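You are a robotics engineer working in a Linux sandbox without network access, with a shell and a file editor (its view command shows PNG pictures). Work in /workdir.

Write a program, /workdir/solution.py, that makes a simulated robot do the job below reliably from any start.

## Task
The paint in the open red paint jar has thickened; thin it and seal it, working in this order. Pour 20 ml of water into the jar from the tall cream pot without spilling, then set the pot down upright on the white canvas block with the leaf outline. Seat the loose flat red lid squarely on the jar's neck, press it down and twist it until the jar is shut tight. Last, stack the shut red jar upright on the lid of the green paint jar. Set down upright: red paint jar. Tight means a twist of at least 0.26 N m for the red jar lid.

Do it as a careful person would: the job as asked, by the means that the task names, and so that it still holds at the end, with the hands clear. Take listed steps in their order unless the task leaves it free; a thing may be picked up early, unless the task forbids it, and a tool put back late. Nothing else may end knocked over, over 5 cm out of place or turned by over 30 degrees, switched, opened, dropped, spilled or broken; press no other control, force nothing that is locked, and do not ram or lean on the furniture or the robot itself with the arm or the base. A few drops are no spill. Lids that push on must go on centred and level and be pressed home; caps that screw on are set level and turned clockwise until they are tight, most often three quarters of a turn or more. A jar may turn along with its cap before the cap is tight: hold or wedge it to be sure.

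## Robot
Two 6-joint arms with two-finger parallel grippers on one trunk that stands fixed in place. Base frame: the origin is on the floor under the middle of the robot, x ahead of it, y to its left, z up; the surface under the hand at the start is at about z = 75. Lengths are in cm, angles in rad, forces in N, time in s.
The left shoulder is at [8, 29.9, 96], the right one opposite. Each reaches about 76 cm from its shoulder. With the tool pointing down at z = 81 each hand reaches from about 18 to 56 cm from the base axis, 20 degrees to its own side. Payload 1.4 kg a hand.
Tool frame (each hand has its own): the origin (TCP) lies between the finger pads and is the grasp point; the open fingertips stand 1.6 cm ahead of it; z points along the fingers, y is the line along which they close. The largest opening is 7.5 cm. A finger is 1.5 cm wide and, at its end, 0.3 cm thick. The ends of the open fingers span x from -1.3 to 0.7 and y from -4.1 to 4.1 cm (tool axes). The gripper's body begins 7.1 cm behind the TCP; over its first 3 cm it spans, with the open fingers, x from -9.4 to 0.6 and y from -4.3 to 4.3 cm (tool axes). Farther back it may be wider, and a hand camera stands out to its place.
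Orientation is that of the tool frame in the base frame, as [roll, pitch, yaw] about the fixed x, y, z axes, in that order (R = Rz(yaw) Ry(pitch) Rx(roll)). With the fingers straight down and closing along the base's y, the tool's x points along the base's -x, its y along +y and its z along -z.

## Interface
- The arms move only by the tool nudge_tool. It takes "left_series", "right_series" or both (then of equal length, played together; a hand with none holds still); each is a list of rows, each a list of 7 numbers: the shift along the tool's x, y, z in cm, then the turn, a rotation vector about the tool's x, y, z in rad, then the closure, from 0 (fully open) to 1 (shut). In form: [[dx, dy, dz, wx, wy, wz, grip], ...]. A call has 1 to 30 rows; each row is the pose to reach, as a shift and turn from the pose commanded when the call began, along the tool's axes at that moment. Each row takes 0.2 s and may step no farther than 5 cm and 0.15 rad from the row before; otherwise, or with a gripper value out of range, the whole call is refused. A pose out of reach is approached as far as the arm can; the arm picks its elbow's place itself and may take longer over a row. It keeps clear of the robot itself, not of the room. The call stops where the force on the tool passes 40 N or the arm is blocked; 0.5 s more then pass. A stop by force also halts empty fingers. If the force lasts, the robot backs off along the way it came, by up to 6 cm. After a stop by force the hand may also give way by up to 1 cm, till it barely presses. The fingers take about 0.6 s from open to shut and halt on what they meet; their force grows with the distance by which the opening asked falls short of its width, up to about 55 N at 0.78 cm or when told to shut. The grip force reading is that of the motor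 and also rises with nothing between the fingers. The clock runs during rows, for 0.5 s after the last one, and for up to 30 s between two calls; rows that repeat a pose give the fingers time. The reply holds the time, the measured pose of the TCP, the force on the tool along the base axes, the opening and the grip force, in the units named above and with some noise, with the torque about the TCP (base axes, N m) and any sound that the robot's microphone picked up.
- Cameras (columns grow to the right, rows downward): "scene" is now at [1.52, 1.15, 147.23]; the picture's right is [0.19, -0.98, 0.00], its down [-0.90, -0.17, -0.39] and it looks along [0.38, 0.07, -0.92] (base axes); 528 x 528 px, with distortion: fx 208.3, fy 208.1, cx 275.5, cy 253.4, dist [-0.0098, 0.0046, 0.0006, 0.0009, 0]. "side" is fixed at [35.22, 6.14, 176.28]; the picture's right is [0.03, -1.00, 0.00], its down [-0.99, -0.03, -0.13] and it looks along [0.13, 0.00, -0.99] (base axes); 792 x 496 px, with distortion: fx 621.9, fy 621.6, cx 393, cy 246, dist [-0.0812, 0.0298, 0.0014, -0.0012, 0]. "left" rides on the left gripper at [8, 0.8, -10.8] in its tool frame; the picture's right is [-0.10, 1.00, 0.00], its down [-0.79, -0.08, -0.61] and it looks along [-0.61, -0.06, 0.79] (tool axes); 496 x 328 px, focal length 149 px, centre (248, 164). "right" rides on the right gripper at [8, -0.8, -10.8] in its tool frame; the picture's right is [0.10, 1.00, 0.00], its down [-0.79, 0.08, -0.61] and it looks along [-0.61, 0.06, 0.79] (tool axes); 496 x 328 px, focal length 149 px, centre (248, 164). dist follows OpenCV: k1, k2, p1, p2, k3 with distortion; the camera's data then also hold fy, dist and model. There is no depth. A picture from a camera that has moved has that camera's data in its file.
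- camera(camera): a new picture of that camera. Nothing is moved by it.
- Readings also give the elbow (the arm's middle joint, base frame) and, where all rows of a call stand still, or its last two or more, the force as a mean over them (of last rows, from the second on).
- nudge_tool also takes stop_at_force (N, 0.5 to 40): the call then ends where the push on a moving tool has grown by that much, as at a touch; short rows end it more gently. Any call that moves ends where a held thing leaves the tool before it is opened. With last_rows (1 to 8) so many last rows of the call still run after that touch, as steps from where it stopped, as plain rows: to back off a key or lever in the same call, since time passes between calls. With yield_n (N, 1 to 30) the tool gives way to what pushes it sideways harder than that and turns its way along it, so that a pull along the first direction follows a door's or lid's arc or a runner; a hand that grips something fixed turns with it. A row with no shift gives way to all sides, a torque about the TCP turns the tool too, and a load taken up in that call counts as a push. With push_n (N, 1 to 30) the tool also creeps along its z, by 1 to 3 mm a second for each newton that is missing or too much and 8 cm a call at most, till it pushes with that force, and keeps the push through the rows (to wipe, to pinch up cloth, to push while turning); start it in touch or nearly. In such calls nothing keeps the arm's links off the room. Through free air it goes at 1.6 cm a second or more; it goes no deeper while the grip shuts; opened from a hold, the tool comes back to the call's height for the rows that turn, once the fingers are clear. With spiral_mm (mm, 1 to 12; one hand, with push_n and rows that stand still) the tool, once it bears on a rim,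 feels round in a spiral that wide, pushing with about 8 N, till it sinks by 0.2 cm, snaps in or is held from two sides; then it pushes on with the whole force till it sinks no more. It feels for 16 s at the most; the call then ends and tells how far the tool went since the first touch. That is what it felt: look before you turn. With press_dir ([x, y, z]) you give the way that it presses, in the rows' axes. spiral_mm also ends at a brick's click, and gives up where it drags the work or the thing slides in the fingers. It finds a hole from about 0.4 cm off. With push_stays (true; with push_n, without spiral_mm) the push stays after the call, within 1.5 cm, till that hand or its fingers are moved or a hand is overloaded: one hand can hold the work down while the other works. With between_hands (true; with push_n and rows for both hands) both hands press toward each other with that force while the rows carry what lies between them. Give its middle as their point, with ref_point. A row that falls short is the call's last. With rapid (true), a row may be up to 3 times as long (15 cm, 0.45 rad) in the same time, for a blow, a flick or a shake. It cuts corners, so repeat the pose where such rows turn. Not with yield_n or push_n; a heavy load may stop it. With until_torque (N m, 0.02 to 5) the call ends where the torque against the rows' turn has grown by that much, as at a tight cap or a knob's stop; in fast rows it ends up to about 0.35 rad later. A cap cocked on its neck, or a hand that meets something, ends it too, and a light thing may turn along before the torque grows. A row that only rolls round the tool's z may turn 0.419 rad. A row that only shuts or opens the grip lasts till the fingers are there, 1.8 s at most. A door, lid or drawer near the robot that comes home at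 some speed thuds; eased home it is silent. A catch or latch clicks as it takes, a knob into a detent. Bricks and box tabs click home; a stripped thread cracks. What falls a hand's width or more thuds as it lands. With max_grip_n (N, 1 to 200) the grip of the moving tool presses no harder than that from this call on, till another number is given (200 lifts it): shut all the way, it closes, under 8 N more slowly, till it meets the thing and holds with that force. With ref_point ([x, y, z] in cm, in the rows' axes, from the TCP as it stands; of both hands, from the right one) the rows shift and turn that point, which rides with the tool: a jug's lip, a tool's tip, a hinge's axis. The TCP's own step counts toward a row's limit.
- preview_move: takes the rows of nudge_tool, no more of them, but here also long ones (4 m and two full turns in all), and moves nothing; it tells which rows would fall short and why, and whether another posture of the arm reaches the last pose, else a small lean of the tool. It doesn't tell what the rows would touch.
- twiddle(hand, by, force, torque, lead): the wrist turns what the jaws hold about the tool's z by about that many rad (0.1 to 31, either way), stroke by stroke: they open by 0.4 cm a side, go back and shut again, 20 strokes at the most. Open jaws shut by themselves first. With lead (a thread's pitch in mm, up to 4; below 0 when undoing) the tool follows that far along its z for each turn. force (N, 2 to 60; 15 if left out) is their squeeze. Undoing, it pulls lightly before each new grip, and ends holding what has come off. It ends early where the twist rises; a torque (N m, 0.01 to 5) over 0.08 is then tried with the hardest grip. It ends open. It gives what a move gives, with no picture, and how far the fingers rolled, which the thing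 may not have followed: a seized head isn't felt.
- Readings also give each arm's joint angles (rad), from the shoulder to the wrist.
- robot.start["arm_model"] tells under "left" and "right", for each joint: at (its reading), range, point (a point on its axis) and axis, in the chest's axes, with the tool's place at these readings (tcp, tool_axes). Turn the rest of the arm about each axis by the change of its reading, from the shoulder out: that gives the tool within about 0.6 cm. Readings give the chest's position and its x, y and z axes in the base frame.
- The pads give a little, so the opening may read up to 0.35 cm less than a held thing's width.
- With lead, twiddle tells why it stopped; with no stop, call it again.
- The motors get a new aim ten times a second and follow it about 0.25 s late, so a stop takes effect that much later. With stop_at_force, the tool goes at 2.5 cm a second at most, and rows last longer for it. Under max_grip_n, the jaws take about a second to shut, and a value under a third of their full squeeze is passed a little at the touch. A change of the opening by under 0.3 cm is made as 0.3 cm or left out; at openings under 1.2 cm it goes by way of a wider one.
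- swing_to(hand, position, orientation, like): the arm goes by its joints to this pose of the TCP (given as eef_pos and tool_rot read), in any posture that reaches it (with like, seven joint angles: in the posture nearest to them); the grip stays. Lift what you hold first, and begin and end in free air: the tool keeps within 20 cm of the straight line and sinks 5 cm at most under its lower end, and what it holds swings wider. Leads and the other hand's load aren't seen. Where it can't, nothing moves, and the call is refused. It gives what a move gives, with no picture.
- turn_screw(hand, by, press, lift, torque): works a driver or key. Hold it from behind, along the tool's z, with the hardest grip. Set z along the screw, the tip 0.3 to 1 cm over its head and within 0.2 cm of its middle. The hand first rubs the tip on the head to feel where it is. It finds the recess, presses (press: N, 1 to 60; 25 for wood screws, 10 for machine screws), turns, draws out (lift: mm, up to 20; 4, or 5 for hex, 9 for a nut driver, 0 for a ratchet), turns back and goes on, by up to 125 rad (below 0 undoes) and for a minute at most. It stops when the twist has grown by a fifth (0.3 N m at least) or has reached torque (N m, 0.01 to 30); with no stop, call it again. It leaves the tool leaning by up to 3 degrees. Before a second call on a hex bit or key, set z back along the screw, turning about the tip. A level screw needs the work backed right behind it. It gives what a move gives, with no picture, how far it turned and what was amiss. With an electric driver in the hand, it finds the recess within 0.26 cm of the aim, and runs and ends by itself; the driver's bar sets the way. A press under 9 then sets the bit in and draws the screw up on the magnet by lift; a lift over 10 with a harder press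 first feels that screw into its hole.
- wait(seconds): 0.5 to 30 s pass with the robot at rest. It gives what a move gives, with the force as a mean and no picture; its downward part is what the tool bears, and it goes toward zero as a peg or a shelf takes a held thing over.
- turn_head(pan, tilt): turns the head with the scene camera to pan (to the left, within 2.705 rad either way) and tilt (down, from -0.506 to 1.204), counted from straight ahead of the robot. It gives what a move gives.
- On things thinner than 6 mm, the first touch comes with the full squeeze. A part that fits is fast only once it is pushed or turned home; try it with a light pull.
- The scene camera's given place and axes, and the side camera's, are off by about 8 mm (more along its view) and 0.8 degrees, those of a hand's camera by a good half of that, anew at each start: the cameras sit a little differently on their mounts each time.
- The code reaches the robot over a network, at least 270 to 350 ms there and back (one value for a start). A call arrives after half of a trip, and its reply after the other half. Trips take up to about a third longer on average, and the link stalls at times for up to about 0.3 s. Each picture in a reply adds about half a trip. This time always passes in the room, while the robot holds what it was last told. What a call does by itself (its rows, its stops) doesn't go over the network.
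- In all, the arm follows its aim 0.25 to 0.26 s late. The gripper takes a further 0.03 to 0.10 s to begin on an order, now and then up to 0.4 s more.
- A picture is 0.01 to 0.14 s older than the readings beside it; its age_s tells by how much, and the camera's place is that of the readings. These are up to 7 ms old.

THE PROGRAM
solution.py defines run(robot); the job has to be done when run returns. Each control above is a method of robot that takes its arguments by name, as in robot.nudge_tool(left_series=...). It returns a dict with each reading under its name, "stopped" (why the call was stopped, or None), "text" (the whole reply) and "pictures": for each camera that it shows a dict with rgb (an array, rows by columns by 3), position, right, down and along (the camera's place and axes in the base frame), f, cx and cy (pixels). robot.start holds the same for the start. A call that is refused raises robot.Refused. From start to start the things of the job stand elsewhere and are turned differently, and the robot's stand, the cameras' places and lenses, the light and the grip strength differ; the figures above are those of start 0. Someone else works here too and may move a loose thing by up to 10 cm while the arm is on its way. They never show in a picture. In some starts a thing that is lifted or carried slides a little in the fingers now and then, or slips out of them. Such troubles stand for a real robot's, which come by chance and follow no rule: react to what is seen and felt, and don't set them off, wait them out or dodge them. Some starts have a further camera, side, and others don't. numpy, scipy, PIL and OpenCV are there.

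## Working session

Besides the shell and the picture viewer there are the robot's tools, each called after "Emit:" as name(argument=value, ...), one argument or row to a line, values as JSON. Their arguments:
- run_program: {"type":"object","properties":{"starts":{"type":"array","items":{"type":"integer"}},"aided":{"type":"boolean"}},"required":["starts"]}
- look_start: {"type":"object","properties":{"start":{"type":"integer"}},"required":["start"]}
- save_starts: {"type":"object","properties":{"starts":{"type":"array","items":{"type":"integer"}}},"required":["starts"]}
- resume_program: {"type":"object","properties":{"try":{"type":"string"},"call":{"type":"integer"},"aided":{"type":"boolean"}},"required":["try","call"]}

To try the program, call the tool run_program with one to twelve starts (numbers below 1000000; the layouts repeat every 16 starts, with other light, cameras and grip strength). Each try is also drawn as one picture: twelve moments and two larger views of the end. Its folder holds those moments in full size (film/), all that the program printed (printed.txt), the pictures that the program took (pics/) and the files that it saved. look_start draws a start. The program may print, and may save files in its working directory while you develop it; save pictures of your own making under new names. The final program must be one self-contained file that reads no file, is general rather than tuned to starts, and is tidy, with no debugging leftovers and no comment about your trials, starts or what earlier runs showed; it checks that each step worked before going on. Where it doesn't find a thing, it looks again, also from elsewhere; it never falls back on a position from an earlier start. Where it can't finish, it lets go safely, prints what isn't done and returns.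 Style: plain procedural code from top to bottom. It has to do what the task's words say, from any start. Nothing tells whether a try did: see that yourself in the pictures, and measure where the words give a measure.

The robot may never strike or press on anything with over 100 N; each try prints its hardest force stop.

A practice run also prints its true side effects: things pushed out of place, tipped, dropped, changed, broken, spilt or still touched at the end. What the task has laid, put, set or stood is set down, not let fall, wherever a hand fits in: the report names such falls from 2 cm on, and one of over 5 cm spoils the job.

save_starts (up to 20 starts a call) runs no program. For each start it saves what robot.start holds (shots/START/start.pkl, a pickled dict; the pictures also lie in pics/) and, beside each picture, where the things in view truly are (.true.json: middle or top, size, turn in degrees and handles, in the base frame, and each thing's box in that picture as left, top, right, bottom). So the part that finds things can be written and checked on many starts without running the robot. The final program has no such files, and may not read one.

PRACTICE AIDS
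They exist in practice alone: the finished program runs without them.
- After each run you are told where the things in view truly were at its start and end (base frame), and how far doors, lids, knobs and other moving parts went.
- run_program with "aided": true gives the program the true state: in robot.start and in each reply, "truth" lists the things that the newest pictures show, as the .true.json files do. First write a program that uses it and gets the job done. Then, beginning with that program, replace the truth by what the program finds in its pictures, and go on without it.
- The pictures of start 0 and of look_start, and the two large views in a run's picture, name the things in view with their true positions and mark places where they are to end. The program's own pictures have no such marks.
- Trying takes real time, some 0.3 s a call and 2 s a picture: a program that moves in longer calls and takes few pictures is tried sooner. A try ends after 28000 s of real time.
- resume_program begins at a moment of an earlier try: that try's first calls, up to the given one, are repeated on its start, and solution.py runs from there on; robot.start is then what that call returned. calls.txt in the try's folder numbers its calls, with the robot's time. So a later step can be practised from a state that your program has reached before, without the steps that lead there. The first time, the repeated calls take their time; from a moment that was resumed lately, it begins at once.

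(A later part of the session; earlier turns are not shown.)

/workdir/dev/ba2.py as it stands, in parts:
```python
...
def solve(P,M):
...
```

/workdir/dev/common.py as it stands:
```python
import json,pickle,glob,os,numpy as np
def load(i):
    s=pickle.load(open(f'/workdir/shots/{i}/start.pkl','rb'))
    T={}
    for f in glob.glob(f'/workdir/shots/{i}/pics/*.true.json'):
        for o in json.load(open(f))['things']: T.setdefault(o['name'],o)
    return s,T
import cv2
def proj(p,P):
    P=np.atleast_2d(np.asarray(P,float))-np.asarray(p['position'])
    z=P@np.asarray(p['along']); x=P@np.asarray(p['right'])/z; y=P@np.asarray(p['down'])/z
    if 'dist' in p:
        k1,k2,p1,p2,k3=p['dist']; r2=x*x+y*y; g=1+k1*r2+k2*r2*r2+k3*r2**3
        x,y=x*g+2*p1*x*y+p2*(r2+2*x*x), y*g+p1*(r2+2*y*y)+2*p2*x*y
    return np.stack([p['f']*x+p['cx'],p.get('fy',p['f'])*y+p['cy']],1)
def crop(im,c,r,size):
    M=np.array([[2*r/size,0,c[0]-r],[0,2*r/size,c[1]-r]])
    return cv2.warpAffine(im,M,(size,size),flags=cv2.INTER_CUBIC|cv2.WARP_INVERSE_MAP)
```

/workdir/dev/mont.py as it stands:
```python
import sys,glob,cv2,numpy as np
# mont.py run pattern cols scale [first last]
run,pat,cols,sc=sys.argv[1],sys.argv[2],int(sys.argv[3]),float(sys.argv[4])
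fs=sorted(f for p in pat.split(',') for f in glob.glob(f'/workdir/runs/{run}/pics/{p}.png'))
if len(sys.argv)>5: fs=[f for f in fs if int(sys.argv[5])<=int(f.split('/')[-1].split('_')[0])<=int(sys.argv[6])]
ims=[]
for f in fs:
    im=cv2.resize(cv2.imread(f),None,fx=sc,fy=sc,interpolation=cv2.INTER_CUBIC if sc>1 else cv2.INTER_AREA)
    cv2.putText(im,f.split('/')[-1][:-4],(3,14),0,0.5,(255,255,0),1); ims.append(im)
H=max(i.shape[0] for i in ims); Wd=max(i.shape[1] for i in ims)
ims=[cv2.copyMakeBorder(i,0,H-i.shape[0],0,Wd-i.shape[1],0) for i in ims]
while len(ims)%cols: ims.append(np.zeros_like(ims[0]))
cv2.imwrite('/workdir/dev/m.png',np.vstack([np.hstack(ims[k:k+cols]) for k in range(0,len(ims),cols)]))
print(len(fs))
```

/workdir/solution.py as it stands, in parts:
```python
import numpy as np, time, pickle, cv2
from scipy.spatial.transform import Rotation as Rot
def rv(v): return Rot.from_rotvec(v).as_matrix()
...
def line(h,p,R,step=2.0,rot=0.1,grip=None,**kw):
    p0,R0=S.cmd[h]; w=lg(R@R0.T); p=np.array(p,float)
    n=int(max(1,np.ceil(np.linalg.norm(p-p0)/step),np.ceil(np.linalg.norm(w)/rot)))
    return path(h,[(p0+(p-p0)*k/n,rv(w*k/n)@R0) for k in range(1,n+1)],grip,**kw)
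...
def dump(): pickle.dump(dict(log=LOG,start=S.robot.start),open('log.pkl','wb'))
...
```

View /workdir/dev/m.png

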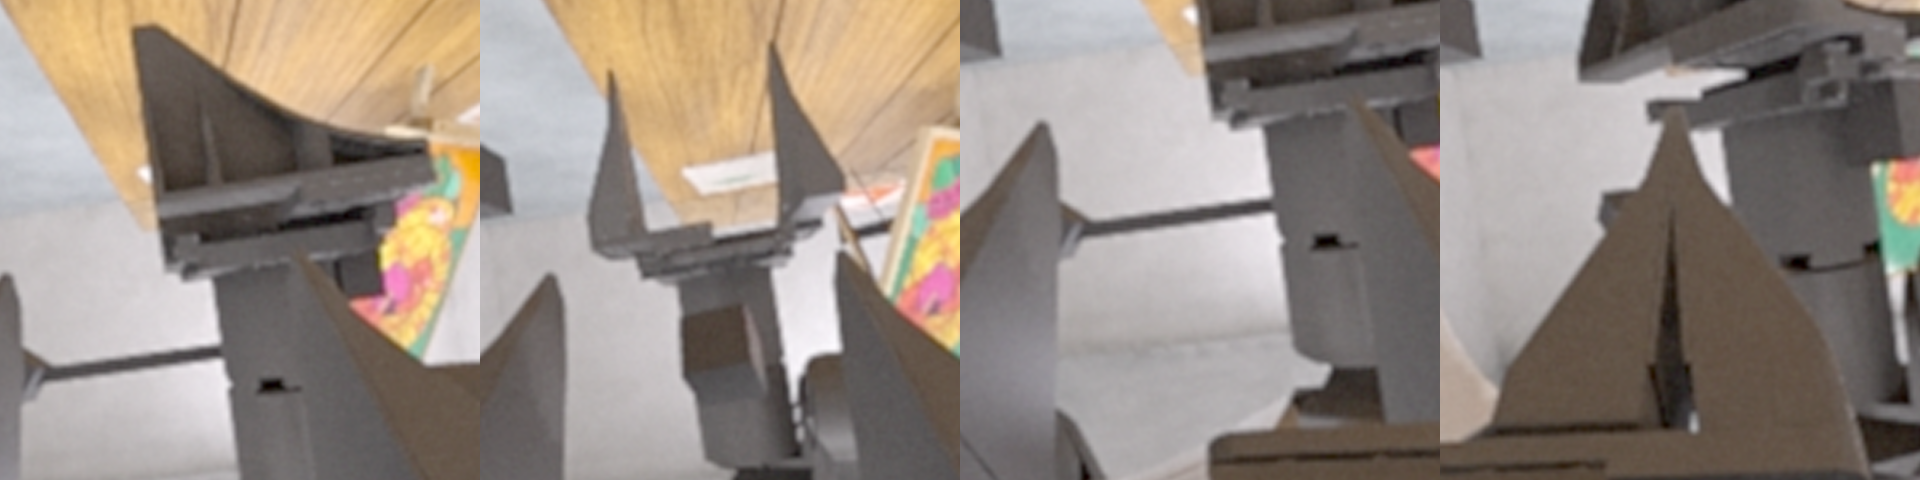

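View /workdir/dev/m2.png

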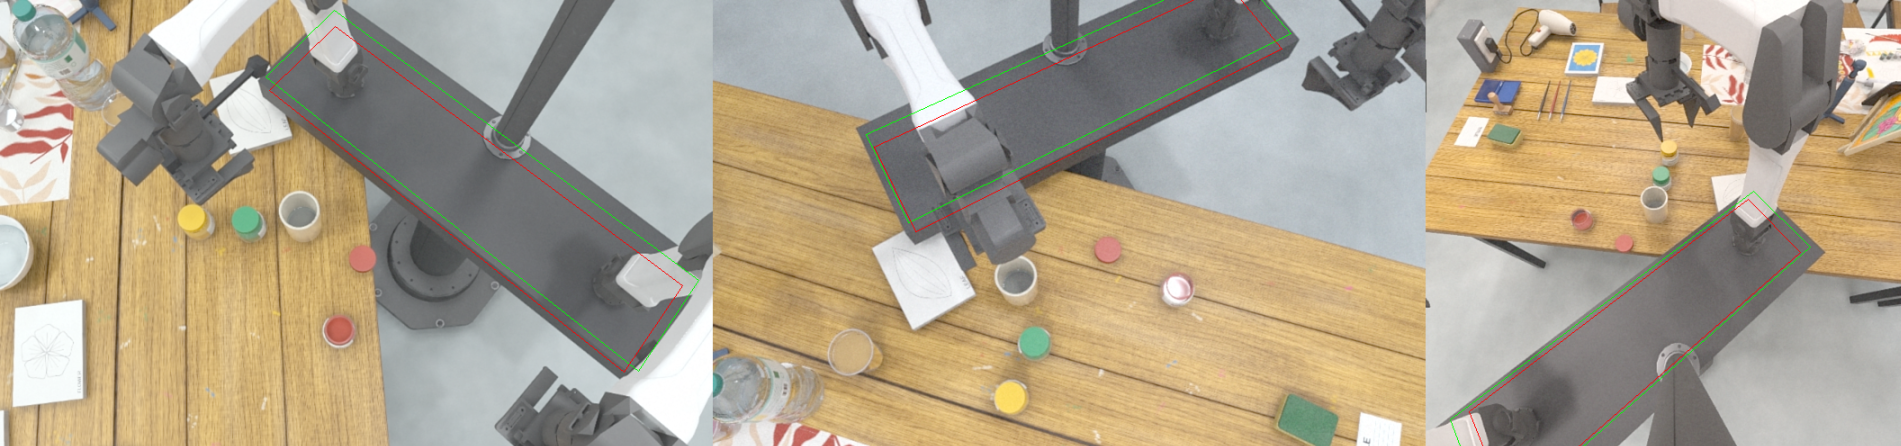

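```bash
cd /workdir/dev
cat > p1_arm.py <<'E'
"""Thin the red paint with 20 ml of water, seal the jar and stack it on the green jar.

Lengths are in cm, angles in rad, volumes in ml.  A pose is a position and a rotation
matrix in the base frame.
"""
from types import SimpleNamespace

import cv2
import numpy as np
from scipy import ndimage
from scipy.optimize import least_squares
from scipy.spatial.transform import Rotation

TABLE = 75.0
UP = np.array([0.0, 0.0, 1.0])
JOINTS = [0, 1, 3, 4, 5, 6]                 # the readings hold an unused third joint
FRICTION_LAG = np.array([0.004, 0.013, 0.009, 0.008, 0.0065, 0.005])
FULL_OPENING = 7.5

world = SimpleNamespace()


# ---------------------------------------------------------------- geometry

def turn(vector):
    return Rotation.from_rotvec(vector).as_matrix()


def turn_vector(matrix):
    return Rotation.from_matrix(matrix).as_rotvec()


def about(axis, angle):
    """Rotation matrices about the x, y or z axis (0, 1, 2), for one angle or many."""
    angle = np.asarray(angle, float)
    i, j = (axis + 1) % 3, (axis + 2) % 3
    matrix = np.zeros(angle.shape + (3, 3))
    matrix[..., axis, axis] = 1
    matrix[..., i, i] = matrix[..., j, j] = np.cos(angle)
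    matrix[..., j, i] = np.sin(angle)
    matrix[..., i, j] = -np.sin(angle)
    return matrix


def tool_axes(heading, pitch):
    """The tool pointing to `heading`, `pitch` below the level, with the jaws closing level."""
    return about(2, heading) @ about(1, np.pi / 2 + np.asarray(pitch))


def level_way(heading):
    heading = np.asarray(heading, float)
    return np.stack([np.cos(heading), np.sin(heading), 0 * heading], -1)


def heading_of(vector):
    return np.arctan2(vector[..., 1], vector[..., 0])


def wrapped(angle):
    return (angle + np.pi) % (2 * np.pi) - np.pi


def length(vector):
    return np.linalg.norm(vector, axis=-1)


def at_height(place, z):
    return np.array([place[0], place[1], z], float)


# ---------------------------------------------------------------- the arms

def make_arm(name, start):
    """Link lengths, state and (so far zero) corrections of one arm."""
    model = start["arm_model"][name]
    points, at = np.array(model["point"]), np.array(model["at"])
    axes, tcp = np.array(model["tool_axes"]).T, np.array(model["tcp"])
    wrist = points[6] + axes[:, 2] * ((points[5] - points[6]) @ axes[:, 2])
    forearm = points[4] - points[3]
    sign = model["axis"][0][2]
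    arm = SimpleNamespace(
        name=name, sign=sign, limits=np.array(model["range"])[JOINTS].T,
        base=at_height(points[0], 0) + start["chest position"], shoulder=length((points[1] - points[0])[:2]),
        upper=length(points[3] - points[1]), fore=length(forearm), link=length(wrist - points[4]),
        bend=at[1] + at[3] - np.arctan2(forearm @ level_way(sign * at[0]), forearm[2]),
        tip=axes.T @ (tcp - wrist), offsets=np.zeros(6), sag=0.0, lag=np.zeros(6), closure=0.0, load=None)
    read_arm(arm, start)
    picture = start["pictures"][name]
    position, axes = forward(arm, arm.joints, true=False)
    arm.read_mount = arm.mount = (axes.T @ (picture["position"] - position), axes.T @ camera_axes(picture))
    return arm


def read_arm(arm, reply):
    axes = Rotation.from_euler("xyz", reply[arm.name + "_tool_rot"]).as_matrix()
    arm.joints = inverse(arm, np.array(reply[arm.name + "_eef_pos"]), axes, true=False)[0]
    arm.opening = reply[arm.name + "_gripper_width"]
    arm.force = np.array(reply[arm.name + "_ft_force"])
    arm.torque = np.array(reply[arm.name + "_ft_torque"])


def skeleton(arm, joints, true=True):
    """Elbow, forearm's end, wrist, TCP and tool axes for joint readings (one set or many)."""
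    q = np.moveaxis(joints + arm.offsets * true, -1, 0)
    out = level_way(arm.sign * q[0])
    elbow, forearm_end, wrist = [
        size * (np.sin(angle)[..., None] * out + np.cos(angle)[..., None] * UP)
        for size, angle in ((arm.upper, q[1]), (arm.fore, q[1] + q[2] - arm.bend), (arm.link, q[1] + q[2] + q[3]))]
    elbow = elbow + arm.base + arm.shoulder * out + arm.sag * true * UP
    forearm_end = forearm_end + elbow
    wrist = wrist + forearm_end
    axes = (about(2, arm.sign * q[0]) @ about(1, q[1] + q[2] + q[3])
            @ about(0, arm.sign * (q[4] - np.pi / 2)) @ about(2, arm.sign * q[5]))
    return elbow, forearm_end, wrist, wrist + axes @ arm.tip, axes


def forward(arm, joints, true=True):
    return skeleton(arm, joints, true)[3:]


def pose_of(arm):
    return forward(arm, arm.joints)


def inverse(arm, position, axes, true=True):
    """Joint readings for poses (one or many), and how far (rad) they stay from the joints' ends."""
    wrist = position - axes @ arm.tip - arm.base - arm.sag * true * UP
    yaw = heading_of(wrist)
    local = about(2, -yaw) @ axes
    pitch = np.arctan2(local[..., 0, 2], local[..., 2, 2]) % (2 * np.pi)
    out = length(wrist[..., :2]) - arm.shoulder - arm.link * np.sin(pitch)
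    up = wrist[..., 2] - arm.link * np.cos(pitch)
    cosine = (out ** 2 + up ** 2 - arm.upper ** 2 - arm.fore ** 2) / (2 * arm.upper * arm.fore)
    fold = np.arccos(np.clip(cosine, -1, 1))
    lean = np.arctan2(out, up) - np.arctan2(arm.fore * np.sin(fold), arm.upper + arm.fore * np.cos(fold))
    joints = np.stack([arm.sign * yaw, lean, fold + arm.bend, pitch - lean - fold - arm.bend,
                       np.pi / 2 - arm.sign * np.arcsin(np.clip(local[..., 1, 2], -1, 1)),
                       arm.sign * np.arctan2(local[..., 1, 0], local[..., 1, 1])], -1) - arm.offsets * true
    room = np.minimum(joints - arm.limits[0], arm.limits[1] - joints).min(-1)
    return joints, np.minimum(room, np.where(cosine < 1, fold - 0.15, -1))


# ---------------------------------------------------------------- moving

def note(reply):
    for arm in world.arms:
        read_arm(arm, reply)
    return reply


def pause(seconds=0.5):
    return note(world.robot.wait(seconds=seconds))


def follow(arm, path, **options):
    """Run through joint readings, one a row, leading each joint by its friction lag.

    Returns why the arm was stopped, or None.
    """
    path = np.atleast_2d(path)
    for first in range(0, len(path), 30):
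        position, axes = forward(arm, arm.joints + arm.lag, true=False)
        before, lag, rows = arm.joints, arm.lag, []
        for joints in path[first:first + 30]:
            lag = np.clip(lag + 4 * (joints - before), -FRICTION_LAG, FRICTION_LAG)
            before = joints
            aim = np.clip(joints + lag, *arm.limits)
            there, turned = forward(arm, aim, true=False)
            rows.append([*(axes.T @ (there - position)), *turn_vector(axes.T @ turned), arm.closure])
        reply = note(world.robot.nudge_tool(**{arm.name + "_series": np.array(rows).tolist()}, **options))
        if reply["stopped"]:
            arm.lag = np.zeros(6)
            return reply["stopped"]
        arm.lag = np.clip(aim - arm.joints, -1.5 * FRICTION_LAG, 1.5 * FRICTION_LAG)
    return None


def timed(arm, path, speed):
    """Resample a joint path into rows of about `speed` cm a second, easing in and out."""
    position, axes = forward(arm, path, true=False)
    swing = length(turn_vector(axes[1:] @ axes[:-1].transpose(0, 2, 1)))
    steps = np.maximum(length(np.diff(position, axis=0)), 30 * swing) + 1e-6
    way = np.r_[0, np.cumsum(steps)]
    count = int(np.ceil(way[-1] / (0.2 * speed)))
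    paces = np.ones(1) if count == 1 else np.minimum(np.minimum(np.arange(1, count + 3), np.arange(count + 2, 0, -1)), 3)
    marks = way[-1] * np.cumsum(paces) / paces.sum()
    return np.stack([np.interp(marks, way, column) for column in path.T], -1)


def straight(arm, begin, end, count=12):
    """Joint path along a straight line between two poses, and its least room to the joints' ends."""
    part = np.linspace(0, 1, count)[:, None]
    axes = turn(part * turn_vector(end[1] @ begin[1].T)) @ begin[1]
    path, room = inverse(arm, begin[0] + part * (end[0] - begin[0]), axes)
    return path, room[1:].min()


def glide(arm, position, axes, speed=8.0, **options):
    """Move the TCP in a straight line.  Returns why it was stopped, or None."""
    path, room = straight(arm, pose_of(arm), (position, axes))
    if room < -0.03:
        raise RuntimeError(f"the {arm.name} hand can't reach {np.round(position, 1)}")
    return follow(arm, timed(arm, path, speed), **options)


def settle(arm, position, axes, within=0.15, tries=5):
    """Creep onto a pose against the joints' friction."""
    for _ in range(tries):
        here, turned = pose_of(arm)
        if length(here - position) < within and length(turn_vector(turned @ axes.T)) < 0.08 * within:
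            break
        stopped = glide(arm, position, axes, speed=5.0)
        if stopped:
            return stopped
    return None


def set_jaws(arm, opening, force=200, rows=1):
    arm.closure = float(np.clip(1 - opening / FULL_OPENING, 0, 1))
    series = [[0, 0, 0, 0, 0, 0, arm.closure]] * rows
    note(world.robot.nudge_tool(**{arm.name + "_series": series}, max_grip_n=force))


E
cat > p2_cam.py <<'E'
# ---------------------------------------------------------------- cameras

def camera_axes(picture):
    return Rotation.from_matrix(np.stack([picture["right"], picture["down"], picture["along"]], 1)).as_matrix()


def make_view(camera, picture):
    """A picture with its lens and its camera's pose, as given and as corrected."""
    view = SimpleNamespace(
        camera=camera, rgb=np.ascontiguousarray(picture["rgb"]), given=(np.array(picture["position"]), camera_axes(picture)),
        focal=np.array([picture["f"], picture.get("fy", picture["f"])]), middle=np.array([picture["cx"], picture["cy"]]) - 0.5,
        dist=np.array(picture.get("dist", np.zeros(5)), float), arm=getattr(world, camera, None))
    if view.arm:
        axes = view.given[1] @ view.arm.read_mount[1].T
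        view.joints = inverse(view.arm, view.given[0] - axes @ view.arm.read_mount[0], axes, true=False)[0]
    place_view(view)
    return view


def place_view(view):
    if view.arm:
        position, axes = forward(view.arm, view.joints)
        view.position, view.axes = position + axes @ view.arm.mount[0], axes @ view.arm.mount[1]
    else:
        view.position = view.given[0] + view.given[1] @ world.head_error[:3]
        view.axes = view.given[1] @ turn(world.head_error[3:])


def look(camera):
    return make_view(camera, world.robot.camera(camera=camera)["pictures"][camera])


def project(view, points):
    """Pixels of points in the base frame; those behind the camera land far outside the picture."""
    local = (points - view.position) @ view.axes
    depth = np.maximum(local[..., 2], 1e-3)
    x, y = np.clip(local[..., 0] / depth, -9, 9), np.clip(local[..., 1] / depth, -9, 9)
    k1, k2, p1, p2, k3 = view.dist
    r2 = x * x + y * y
    scale = 1 + r2 * (k1 + r2 * (k2 + r2 * k3))
    bent = np.stack([x * scale + 2 * p1 * x * y + p2 * (r2 + 2 * x * x),
                     y * scale + 2 * p2 * x * y + p1 * (r2 + 2 * y * y)], -1)
    return np.where(local[..., 2:] > 0.5, bent * view.focal + view.middle, -1e4)


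def sample(image, pixels):
    """Image values at a 2-D array of pixel places; zero outside the picture."""
    return cv2.remap(image, pixels.astype(np.float32), None, cv2.INTER_LINEAR)


def plane_grid(low, high, step, z):
    x, y = np.meshgrid(np.arange(low[0], high[0], step), np.arange(low[1], high[1], step), indexing="ij")
    return np.stack([x, y, np.full_like(x, z)], -1)


def tints(rgb):
    """Logarithms of red over green and of blue over green."""
    logs = np.log(rgb.astype(np.float32) + 8)
    return logs[..., 0] - logs[..., 1], logs[..., 2] - logs[..., 1]


def wood_mask(rgb):
    red, blue = tints(cv2.GaussianBlur(rgb, (0, 0), 1.2))
    return (red > 0.1) & (red < 0.62) & (blue < -0.33) & (blue < 0.1 - 1.1 * red)


# ---------------------------------------------------------------- self-calibration

def table_features(view):
    """Marks in the table's grain: places on the table, rays in the camera's axes, descriptors."""
    low, step = np.array([15.0, -55.0]), 0.14
    grid = plane_grid(low, (90, 55), step, TABLE)
    pixels = project(view, grid)
    grey = cv2.remap(cv2.cvtColor(view.rgb, cv2.COLOR_RGB2GRAY), pixels.astype(np.float32), None, cv2.INTER_CUBIC)
    usable = cv2.erode(wood_mask(view.rgb).astype(np.uint8), np.ones((5, 5)), borderValue=0)
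    usable = sample(usable, pixels) * (view.position[2] - TABLE > 0.35 * length(grid - view.position))
    marks, descriptors = cv2.SIFT_create(2000, contrastThreshold=0.012, edgeThreshold=20).detectAndCompute(grey, usable)
    places = low + step * (np.array([mark.pt[::-1] for mark in marks]).reshape(-1, 2) - 0.25)
    rays = (np.c_[places, np.full(len(places), TABLE)] - view.position) @ view.axes
    return places, rays / rays[:, 2:], descriptors


def match_features(first, second, reach):
    """Rays to the marks that two pictures share, or None."""
    if min(len(first[0]), len(second[0])) < 20:
        return None
    a, b = first[2], second[2]
    unlike = (a * a).sum(1)[:, None] + (b * b).sum(1) - 2 * a @ b.T
    unlike[cdist(first[0], second[0]) > reach] = 1e9
    best = np.argpartition(unlike, 1, axis=1)[:, :2]
    scores = np.take_along_axis(unlike, best, 1)
    i = np.flatnonzero((scores[:, 0] < 0.68 * scores[:, 1]) & (scores[:, 1] < 1e9))
    j = best[i, 0]
    if len(i) < 15:
        return None
    mapping, agree = cv2.findHomography(first[0][i], second[0][j], cv2.RANSAC, 0.25)
    if mapping is None or agree.sum() < 15:
        return None
    keep = np.flatnonzero(agree)[:80]
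    return first[1][i[keep]], second[1][j[keep]]


def transfer_error(first, second, rays, seen):
    """Pixel errors of table marks carried over from one camera pose to another."""
    ways = rays @ first.axes.T
    local = (first.position + ways * ((TABLE - first.position[2]) / ways[:, 2:]) - second.position) @ second.axes
    return (local[:, :2] / local[:, 2:] - seen[:, :2]) * second.focal


E
sed -i 's/^from scipy.spatial.transform/from scipy.spatial.distance import cdist\nfrom scipy.spatial.transform/' p1_arm.py
cat > devwrap.py <<'E'


# ================= dev wrapper: record / replay =================
import pickle as _pk, traceback as _tb, os as _os, time as _tm
class _Rec:
    def __init__(s, robot, replay=None):
        s.r=robot; s.log=[]; s.Refused=robot.Refused; s.start=robot.start; s.old=[]
        if replay:
            D=_pk.load(open(f'/workdir/runs/{replay[0]}/log.pkl','rb')); s.start=D['start']; s.old=D['log'][:replay[1]]
        s.truth={o['name']:o for o in s.start.get('truth',[])}
    def __getattr__(s,name):
        def call(**kw):
            k=len(s.log)
            if k<len(s.old):
                e=s.old[k]
                if e['name']!=name: raise SystemExit(f'replay mismatch at {k+1}: {name} vs {e["name"]}')
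                r=e['reply']
            else:
                try: r=getattr(s.r,name)(**kw)
                except s.Refused as x: r=x.args; print('  REFUSED',name,x)
            s.log.append(dict(name=name,kw=kw,reply=r))
            if isinstance(r,tuple): raise s.Refused(*r)
            for o in r.get('truth',[]): s.truth[o['name']]=o
            if k>=len(s.old):
                if r.get('stopped'): print(f'  [{k+1}] STOPPED',r['stopped'])
                for key in r:
                    if key not in _KNOWN and not any(key.endswith(e) for e in _ENDS): print(f'  [{k+1}]',key,':',r[key])
            return r
        return call
_KNOWN={'stopped','text','time_s','chest position','chest axes','head pan, tilt','truth','pictures','taken'}
_ENDS=('_eef_pos','_tool_rot','_ft_force','_ft_torque','_gripper_width','_gripper_force','joint angles','_elbow','mean force',"z of")
_main=globals().get('experiment') or run
def run(robot):
    import builtins
    np.set_printoptions(precision=2,suppress=True,linewidth=200)
    rec=_Rec(robot,globals().get('REPLAY')); t=_tm.process_time()
    globals()['print']=lambda *a,**k: builtins.print(f'#{len(rec.log)}',*a,**k)
    try: _main(rec)
    finally:
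        _pk.dump(dict(start=rec.start,log=rec.log),open('log.pkl','wb')); print('cpu',round(_tm.process_time()-t))
E
cat > build.sh <<'E'
#!/bin/bash
# build.sh [experiment.py]  -> dev build ; build.sh final -> clean build
cd /workdir/dev; cat p[0-9]_*.py > core.py
if [ "$1" = final ]; then cp core.py ../solution.py; else cat core.py $1 devwrap.py > ../solution.py; fi
python3 -m py_compile ../solution.py; rm -rf ../__pycache__
E
chmod +x build.sh; cat p[0-9]_*.py > core.py
cat > t1.py <<'E'
from core import *
from common import load
import pickle
np.set_printoptions(precision=3,suppress=True,linewidth=200)
for i in (0,1,5,7):
    s,T=load(i)
    for n in('left','right'):
        a=make_arm(n,s); print({k:np.round(v,3) for k,v in vars(a).items() if k in('base','shoulder','upper','fore','link','bend','tip')}, a.joints-np.array(s[n+'_joint angles'])[JOINTS],a.mount[0], np.degrees(turn_vector(a.mount[1])))
D=pickle.load(open('../runs/005_start6/log.pkl','rb'))
for n in('left','right'):
    a=make_arm(n,D['start']); E=[]
    for e in D['log']:
        read_arm(a,e['r']); E.append(a.joints-np.array(e['r'][n+'_joint angles'])[JOINTS])
    print(np.abs(E).max(0))
E
python3 t1.py
```

```text
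{'base': array([ 6.  , 30.  , 96.01]), 'shoulder': np.float64(2.002), 'upper': np.float64(26.397), 'fore': np.float64(25.222), 'link': np.float64(7.398), 'bend': np.float64(0.24), 'tip': array([ 4.402, -0.003, 16.635])} [-0.    -0.001  0.001 -0.001 -0.     0.   ] [  7.94    0.771 -10.785] [-28.397 -31.438  91.807]
{'base': array([  6.  , -30.  ,  96.01]), 'shoulder': np.float64(2.0), 'upper': np.float64(26.399), 'fore': np.float64(25.227), 'link': np.float64(7.392), 'bend': np.float64(0.24), 'tip': array([ 4.402, -0.   , 16.634])} [-0.001 -0.001  0.002 -0.002  0.    -0.001] [  8.037  -0.855 -10.916] [-30.498 -27.682  81.129]
{'base': array([ 6.  , 30.  , 95.99]), 'shoulder': np.float64(2.0), 'upper': np.float64(26.396), 'fore': np.float64(25.232), 'link': np.float64(7.402), 'bend': np.float64(0.24), 'tip': array([ 4.4  , -0.006, 16.626])} [ 0.001 -0.002  0.001  0.001  0.     0.   ] [  7.933   0.828 -10.759] [-28.528 -31.452  91.9  ]
{'base': array([  6.  , -30.  ,  95.99]), 'shoulder': np.float64(2.0), 'upper': np.float64(26.403), 'fore': np.float64(25.222), 'link': np.float64(7.397), 'bend': np.float64(0.24), 'tip': array([ 4.394,  0.007, 16.635])} [-0.     0.     0.001  0.001  0.     0.   ] [  7.859  -0.876 -10.682] [-30.676 -27.751  81.147]
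{'base': array([ 6.  , 29.98, 96.  ]), 'shoulder': np.float64(2.005), 'upper': np.float64(26.4), 'fore': np.float64(25.225), 'link': np.float64(7.398), 'bend': np.float64(0.24), 'tip': array([ 4.404, -0.007, 16.628])} [-0.001  0.001  0.001  0.     0.    -0.002] [  8.025   0.8   -10.809] [-28.481 -31.414  91.842]
{'base': array([  6.  , -30.02,  96.  ]), 'shoulder': np.float64(2.001), 'upper': np.float64(26.396), 'fore': np.float64(25.227), 'link': np.float64(7.399), 'bend': np.float64(0.24), 'tip': array([ 4.4  ,  0.005, 16.635])} [-0.    -0.001  0.    -0.     0.001  0.   ] [  7.929  -0.692 -10.874] [-30.557 -27.743  81.18 ]
{'base': array([ 6.  , 30.01, 96.01]), 'shoulder': np.float64(1.999), 'upper': np.float64(26.396), 'fore': np.float64(25.229), 'link': np.float64(7.404), 'bend': np.float64(0.24), 'tip': array([ 4.392, -0.004, 16.622])} [-0.     0.    -0.002  0.001 -0.001 -0.001] [  8.015   0.787 -10.783] [-28.517 -31.295  91.795]
{'base': array([  6.  , -29.99,  96.01]), 'shoulder': np.float64(2.0), 'upper': np.float64(26.404), 'fore': np.float64(25.219), 'link': np.float64(7.398), 'bend': np.float64(0.24), 'tip': array([ 4.399,  0.002, 16.627])} [-0.001  0.001  0.001 -0.002 -0.    -0.   ] [  7.902  -0.701 -10.905] [-30.604 -27.633  81.139]
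[0.002 0.004 0.008 0.005 0.003 0.002]
[0.002 0.003 0.007 0.004 0.002 0.003]
```

```bash
cd /workdir/dev; cat > t2.py <<'E'
from core import *
from common import load
import pickle
np.set_printoptions(precision=3,suppress=True,linewidth=200)
def rel(r,p,h):
    R=Rotation.from_euler('xyz',r[h+'_tool_rot']).as_matrix()
    return np.r_[R.T@(p['position']-r[h+'_eef_pos']),np.degrees(turn_vector(R.T@camera_axes(p)))]
D=pickle.load(open('../runs/006_start0/log.pkl','rb'))
for e in D['log']:
    if 'pic' in e: print(e['pic']['position'],e['r']['left_eef_pos'],rel(e['r'],e['pic'],'left'))
for h in('left','right'):
    A=np.array([rel(load(i)[0],load(i)[0]['pictures'][h],h) for i in range(20)]); print(h,'starts',A.mean(0),A.std(0))
    for run in('005_start5','005_start6'):
        D=pickle.load(open(f'../runs/{run}/log.pkl','rb'))
        A=np.array([rel(e['r'],e['pic'],h) for e in D['log'] if e.get('cam')==h]); print(run,A.mean(0),A.std(0),rel(D['start'],D['start']['pictures'][h],h))
E
python3 t2.py
```

```text
[38.8  11.34 96.81] [37.98, -2.11, 96.48] [  8.012   0.809 -10.809 -28.606 -31.271  91.729]
[38.79 11.35 96.79] [38.03, -2.05, 96.46] [  7.98    0.789 -10.768 -28.453 -31.402  91.749]
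[38.78 11.36 96.76] [38.02, -2.04, 96.43] [  7.969   0.778 -10.777 -28.426 -31.301  91.748]
[38.81 11.35 96.73] [38.05, -2.05, 96.4] [  7.98    0.789 -10.768 -28.485 -31.371  91.72 ]
[38.81 11.37 96.67] [38.06, -2.02, 96.35] [  7.981   0.779 -10.754 -28.528 -31.374  91.724]
[38.79 11.36 96.66] [38.03, -2.03, 96.33] [  7.973   0.805 -10.759 -28.463 -31.437  91.743]
left starts [  7.963   0.783 -10.757 -28.452 -31.364  91.785] [0.064 0.031 0.085 0.056 0.046 0.058]
005_start5 [  8.007   0.777 -10.8   -28.384 -31.339  91.843] [0.049 0.052 0.04  0.137 0.117 0.057] [  8.025   0.8   -10.809 -28.481 -31.414  91.842]
005_start6 [  8.004   0.811 -10.78  -28.432 -31.363  91.894] [0.039 0.064 0.054 0.124 0.101 0.122] [  7.957   0.833 -10.781 -28.452 -31.334  91.862]
right starts [  7.97   -0.778 -10.869 -30.553 -27.721  81.122] [0.073 0.081 0.047 0.064 0.052 0.059]
005_start5 [  7.88   -0.744 -10.816 -30.581 -27.754  81.14 ] [0.053 0.066 0.054 0.133 0.124 0.05 ] [  7.929  -0.692 -10.874 -30.557 -27.743  81.18 ]
005_start6 [  7.903  -0.862 -10.839 -30.563 -27.756  81.149] [0.088 0.067 0.037 0.125 0.12  0.075] [  7.89   -0.846 -10.895 -30.563 -27.687  81.149]
```

```bash
cd /workdir/dev; cat >> p2_cam.py <<'E'
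def apply_errors(errors, views):
    """Set both arms' joint offsets, sag and camera mounts, the head camera's error, and each picture's play."""
    for arm, part in zip(world.arms, errors[:26].reshape(2, 13)):
        arm.offsets, arm.sag = part[:6], part[6]
        arm.mount = (arm.read_mount[0] + part[7:10], turn(part[10:]) @ arm.read_mount[1])
    world.head_error = errors[26:32]
    for view, play in zip(views, errors[32:].reshape(-1, 6)):
        place_view(view)
        view.position, view.axes = view.position + play[:3], turn(play[3:]) @ view.axes


def fit_errors(views, pairs, errors):
    """Gauss-Newton fit of the errors that make the shared marks agree.  Returns them and the median miss."""
    spread = np.r_[([0.008, 0.008, 0.01, 0.05, 0.05, 0.06, 0.15] + [0.3] * 3 + [0.006] * 3) * 2,
                   0.6, 0.6, 1.0, [0.012] * 3, ([0.05] * 3 + [0.0025] * 3) * len(views)]
    for tolerance in (20, 8, 3, 1.2, 0.7, 0.7):
        poses = []
        for nudge in np.r_[np.eye(32, len(errors)) * 1e-5, np.zeros((1, len(errors)))]:
            apply_errors(errors + nudge, views)
            poses.append([(view.position, view.axes) for view in views])
        slopes = np.zeros((len(views), 6, len(errors)))
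        for n, view in enumerate(views):
            slopes[n, :, :32] = np.array([np.r_[pose[n][0] - view.position, turn_vector(pose[n][1] @ view.axes.T)]
                                          for pose in poses[:32]]).T / 1e-5
            slopes[n, :, 32 + 6 * n:38 + 6 * n] = np.eye(6)
        normal, pull, misses = np.diag(spread ** -2), errors / spread ** 2, []
        for (i, j), (rays, seen) in pairs.items():
            miss = transfer_error(views[i], views[j], rays, seen)
            changes = [transfer_error(shifted(views[i], step[:6]), shifted(views[j], step[6:]), rays, seen) - miss
                       for step in np.eye(12) * 1e-5]
            slope = np.stack(changes, -1).reshape(-1, 12) / 1e-5
            weighted = slope.T / np.repeat(1 + (length(miss) / tolerance) ** 2, 2)
            chain = np.r_[slopes[i], slopes[j]]
            normal += chain.T @ (weighted @ slope) @ chain
            pull += chain.T @ (weighted @ miss.ravel())
            misses.append(length(miss))
        errors = errors - np.linalg.solve(normal, pull)
    apply_errors(errors, views)
    return errors, np.median(np.concatenate(misses))


def shifted(view, step):
    return SimpleNamespace(position=view.position + step[:3], axes=turn(step[3:]) @ view.axes, focal=view.focal)


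def calibrate(views):
    """Find where the hands and cameras truly are from the table's grain.  Returns whether that worked."""
    errors = np.zeros(32 + 6 * len(views))
    apply_errors(errors, views)
    for reach in (9.0, 2.0):
        features = [table_features(view) for view in views]
        pairs = {(i, j): match_features(features[i], features[j], reach) for i in range(len(views)) for j in range(i)}
        pairs = {key: pair for key, pair in pairs.items() if pair}
        if not pairs:
            return False
        errors, miss = fit_errors(views, pairs, errors)
    links = [sum(n in key for key in pairs) for n in range(len(views))]
    print(f"calibration: {len(pairs)} pairs of pictures agree within {miss:.2f} px", links)
    return miss < 1 and all(sum(view.arm is arm and count > 1 for view, count in zip(views, links)) >= 5 for arm in world.arms)


E
cat > e5.py <<'E'
def experiment(robot):
    world.robot=robot; world.head_error=np.zeros(6)
    world.left,world.right=world.arms=[make_arm(n,robot.start) for n in('left','right')]
    def go(arm,p,R):
        q,room=inverse(arm,np.array(p,float),R)
        if room<0.02: print('no reach',p,room); return False
        s=follow(arm,timed(arm,np.linspace(arm.joints,q,12),16)); return True
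    park={a.name:([22,-a.sign*44,98],tool_axes(-a.sign*0.7,1.25)) for a in world.arms}
    for a in world.arms:
        p,R=pose_of(a)
        if p[2]<95: go(a,p+[-3,0,7],R)
        go(a,*park[a.name])
    note(robot.turn_head(pan=0,tilt=1.0))
    views=[look('scene')]
    for a in world.arms:
        for r,bearing,rel,pitch,z in [(34,.35,0,1.45,93),(40,.6,.95,1.3,91),(38,.75,-.95,1.4,92),(53,.7,0,.95,91),(41,.6,-.8,.9,91),(42,.5,.7,.9,91),(42,.85,0,1.5,90)]:
            b=a.sign*bearing
            p=at_height(a.base+r*level_way(b),z)
            if go(a,p,tool_axes(b+a.sign*rel,pitch)): pause(); views.append(look(a.name))
        go(a,*park[a.name])
    t=_tm.time(); print(calibrate(views),_tm.time()-t)
    for a in world.arms: print(np.degrees(a.offsets),a.sag,a.mount[0]-a.read_mount[0])
    print(world.head_error)
E
./build.sh e5.py
```

```text
(no output)
```

Emit:
run_program(
  starts=[0,1,5,6],
  aided=true,
)

```text
start 0: the program ran to its end; ended at 97 s after 49 calls; force stops 0; side effects: none; picture: runs/007_start0/film.png
truly, at the start (base frame, cm): brush pot middle [50.1, 9.2, 80.0], turned -2.0 degrees; red paint jar middle [53.0, 31.9, 78.0], turned -171.0 degrees; leaf canvas block middle [42.8, -15.1, 75.8], turned 84.0 degrees; green paint jar middle [63.0, 11.8, 78.0], turned -45.0 degrees; red jar lid middle [42.0, 19.8, 75.7], turned -180.0 degrees; juice cup middle [73.6, -16.0, 79.9], turned 180.0 degrees; water bottle middle [83.2, -25.6, 89.4], turned 158.0 degrees
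truly, at the end (base frame, cm): brush pot middle [50.1, 9.2, 80.0], turned -2.0 degrees; red paint jar middle [53.0, 31.9, 78.0], turned -171.0 degrees; leaf canvas block middle [42.8, -15.1, 75.8], turned 84.0 degrees; green paint jar middle [63.0, 11.8, 78.0], turned -45.0 degrees; red jar lid middle [42.0, 19.8, 75.7], turned -180.0 degrees
#49 calibration: 105 pairs of pictures agree within 0.52 px [14, 14, 14, 14, 14, 14, 14, 14, 14, 14, 14, 14, 14, 14, 14]
#49 True 21.65425395965576
#49 [ 1.67 -0.33  0.13 -4.05 -1.31  0.43] 0.061557680787450754 [-0.71 -0.03  1.23]
#49 [-1.9   0.5  -0.07  2.1   2.49  2.13] 0.05067564753426347 [-0.16  0.13 -0.03]
#49 [ 0.31 -0.38 -0.04 -0.01  0.    0.03]
#49 cpu 12

start 1: the program ran to its end; ended at 93 s after 48 calls; force stops 0; side effects: none; picture: runs/007_start1/film.png
truly, at the start (base frame, cm): brush pot middle [30.3, -20.0, 80.0], turned -130.0 degrees; red paint jar middle [41.3, -1.4, 78.0], turned 88.0 degrees; leaf canvas block middle [18.9, -45.2, 75.8], turned -122.0 degrees; green paint jar middle [37.4, -27.5, 78.0], turned -90.0 degrees; green jar lid middle [37.4, -27.5, 80.6], turned -90.0 degrees; yellow jar lid middle [43.6, -35.4, 80.6], turned -81.0 degrees; yellow paint jar middle [43.6, -35.4, 78.0], turned -81.0 degrees; red jar lid middle [28.2, -7.0, 75.7], turned 135.0 degrees; juice cup middle [37.2, -59.9, 79.9], turned 135.0 degrees; green bottle cap middle [37.2, -73.4, 103.3], turned 113.0 degrees
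truly, at the end (base frame, cm): brush pot middle [30.3, -20.0, 80.0], turned -130.0 degrees; red paint jar middle [41.3, -1.4, 78.0], turned 88.0 degrees; leaf canvas block middle [18.9, -45.2, 75.8], turned -122.0 degrees; green paint jar middle [37.4, -27.5, 78.0], turned -90.0 degrees; green jar lid middle [37.4, -27.5, 80.6], turned -90.0 degrees; yellow jar lid middle [43.6, -35.4, 80.6], turned -81.0 degrees; juice cup middle [37.2, -59.9, 79.9], turned 135.0 degrees; yellow paint jar middle [43.6, -35.4, 78.0], turned -81.0 degrees; green bottle cap middle [37.2, -73.4, 103.3], turned 113.0 degrees; water bottle middle [37.2, -73.4, 89.4], turned 113.0 degrees; red jar lid middle [28.2, -7.0, 75.7], turned 135.0 degrees
#48 calibration: 105 pairs of pictures agree within 0.52 px [14, 14, 14, 14, 14, 14, 14, 14, 14, 14, 14, 14, 14, 14, 14]
#48 True 23.459423303604126
#48 [ 0.1  -0.09  0.48  1.85  2.2  -1.71] 0.01753640401962007 [ 0.26  0.23 -0.65]
#48 [ 0.2  -0.07  0.64  0.59 -0.1   5.58] 0.06325616808210495 [ 0.29 -0.08 -1.36]
#48 [-0.87  0.23  1.38  0.01 -0.    0.  ]
#48 cpu 13

start 5: the program ran to its end; ended at 94 s after 48 calls; force stops 0; side effects: none; picture: runs/007_start5/film.png
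truly, at the start (base frame, cm): brush pot middle [43.2, -9.7, 80.0], turned 160.0 degrees; red paint jar middle [46.5, 13.8, 78.0], turned -79.0 degrees; leaf canvas block middle [49.4, -25.4, 75.8], turned -2.0 degrees; green paint jar middle [67.8, -3.0, 78.0], turned -45.0 degrees; red jar lid middle [46.8, 5.0, 75.7], turned 180.0 degrees; green jar lid middle [67.8, -3.0, 80.6], turned -45.0 degrees
truly, at the end (base frame, cm): brush pot middle [43.2, -9.7, 80.0], turned 160.0 degrees; red paint jar middle [46.5, 13.8, 78.0], turned -79.0 degrees; leaf canvas block middle [49.4, -25.4, 75.8], turned -2.0 degrees; green paint jar middle [67.8, -3.0, 78.0], turned -45.0 degrees; sponge middle [58.0, 52.0, 76.6]
#48 calibration: 103 pairs of pictures agree within 0.45 px [14, 14, 14, 14, 13, 14, 14, 14, 14, 14, 14, 14, 13, 13, 13]
#48 True 21.23924469947815
#48 [ 0.24 -0.46  0.67 -1.13  0.32 -0.59] 0.016910175486685254 [-0.32 -0.26 -0.12]
#48 [-1.52  0.29  0.31  1.12 -1.22  5.48] 0.0062169837241773905 [ 0.32 -0.04  0.33]
#48 [-0.48 -0.25 -0.35 -0.01  0.    0.02]
#48 cpu 11

start 6: the program ran to its end; ended at 92 s after 49 calls; force stops 0; side effects: none; picture: runs/007_start6/film.png
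truly, at the start (base frame, cm): brush pot middle [41.8, 7.5, 80.0], turned -167.0 degrees; red paint jar middle [49.6, 34.4, 78.0], turned 130.0 degrees; leaf canvas block middle [46.1, -13.1, 75.8], turned 37.0 degrees; green paint jar middle [58.0, 12.2, 78.0], turned -45.0 degrees; red jar lid middle [37.0, 20.2, 75.7], turned -180.0 degrees; juice cup middle [68.6, -21.0, 79.9], turned 180.0 degrees; water bottle middle [78.2, -30.6, 89.4], turned 158.0 degrees; green jar lid middle [58.0, 12.2, 80.6], turned -45.0 degrees; green bottle cap middle [78.2, -30.6, 103.3], turned 158.0 degrees; bottle side tripod leg middle [77.2, -48.8, 76.3], turned to -0.0 degrees (shut 0.0, open 72.0)
truly, at the end (base frame, cm): brush pot middle [41.8, 7.5, 80.0], turned -167.0 degrees; red paint jar middle [49.6, 34.4, 78.0], turned 130.0 degrees; leaf canvas block middle [46.1, -13.1, 75.8], turned 37.0 degrees; green paint jar middle [58.0, 12.2, 78.0], turned -45.0 degrees; red jar lid middle [37.0, 20.2, 75.7], turned -180.0 degrees; sponge middle [58.0, 57.0, 76.6]
truly, parts that move: bottle side tripod leg turns from 0 (shut) to 72 (open) degrees: -0 at the start, -0 to -0 on the way, -0 at the end
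#49 calibration: 105 pairs of pictures agree within 0.49 px [14, 14, 14, 14, 14, 14, 14, 14, 14, 14, 14, 14, 14, 14, 14]
#49 True 22.270326137542725
#49 [-0.54  0.41 -0.3   1.08  0.72  0.43] 0.08417814836196674 [-0.21  0.38  0.24]
#49 [ 0.98  0.15  0.21 -1.1   0.95 -5.24] 0.04726606215791847 [ 0.38 -0.17  0.02]
#49 [ 1.21  0.25 -0.53  0.01 -0.01 -0.01]
#49 cpu 12
```

```bash
cd /workdir/dev; cat ../runs/007*/printed.txt;  python3 mont.py 007_start1 '*left,*right,*scene' 5 .7 1 100
```

```text
#49 calibration: 105 pairs of pictures agree within 0.52 px [14, 14, 14, 14, 14, 14, 14, 14, 14, 14, 14, 14, 14, 14, 14]
#49 True 21.65425395965576
#49 [ 1.67 -0.33  0.13 -4.05 -1.31  0.43] 0.061557680787450754 [-0.71 -0.03  1.23]
#49 [-1.9   0.5  -0.07  2.1   2.49  2.13] 0.05067564753426347 [-0.16  0.13 -0.03]
#49 [ 0.31 -0.38 -0.04 -0.01  0.    0.03]
#49 cpu 12
#48 calibration: 105 pairs of pictures agree within 0.52 px [14, 14, 14, 14, 14, 14, 14, 14, 14, 14, 14, 14, 14, 14, 14]
#48 True 23.459423303604126
#48 [ 0.1  -0.09  0.48  1.85  2.2  -1.71] 0.01753640401962007 [ 0.26  0.23 -0.65]
#48 [ 0.2  -0.07  0.64  0.59 -0.1   5.58] 0.06325616808210495 [ 0.29 -0.08 -1.36]
#48 [-0.87  0.23  1.38  0.01 -0.    0.  ]
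#48 cpu 13
#48 calibration: 103 pairs of pictures agree within 0.45 px [14, 14, 14, 14, 13, 14, 14, 14, 14, 14, 14, 14, 13, 13, 13]
#48 True 21.23924469947815
#48 [ 0.24 -0.46  0.67 -1.13  0.32 -0.59] 0.016910175486685254 [-0.32 -0.26 -0.12]
#48 [-1.52  0.29  0.31  1.12 -1.22  5.48] 0.0062169837241773905 [ 0.32 -0.04  0.33]
#48 [-0.48 -0.25 -0.35 -0.01  0.    0.02]
#48 cpu 11
#49 calibration: 105 pairs of pictures agree within 0.49 px [14, 14, 14, 14, 14, 14, 14, 14, 14, 14, 14, 14, 14, 14, 14]
#49 True 22.270326137542725
#49 [-0.54  0.41 -0.3   1.08  0.72  0.43] 0.08417814836196674 [-0.21  0.38  0.24]
#49 [ 0.98  0.15  0.21 -1.1   0.95 -5.24] 0.04726606215791847 [ 0.38 -0.17  0.02]
#49 [ 1.21  0.25 -0.53  0.01 -0.01 -0.01]
#49 cpu 12
15
```

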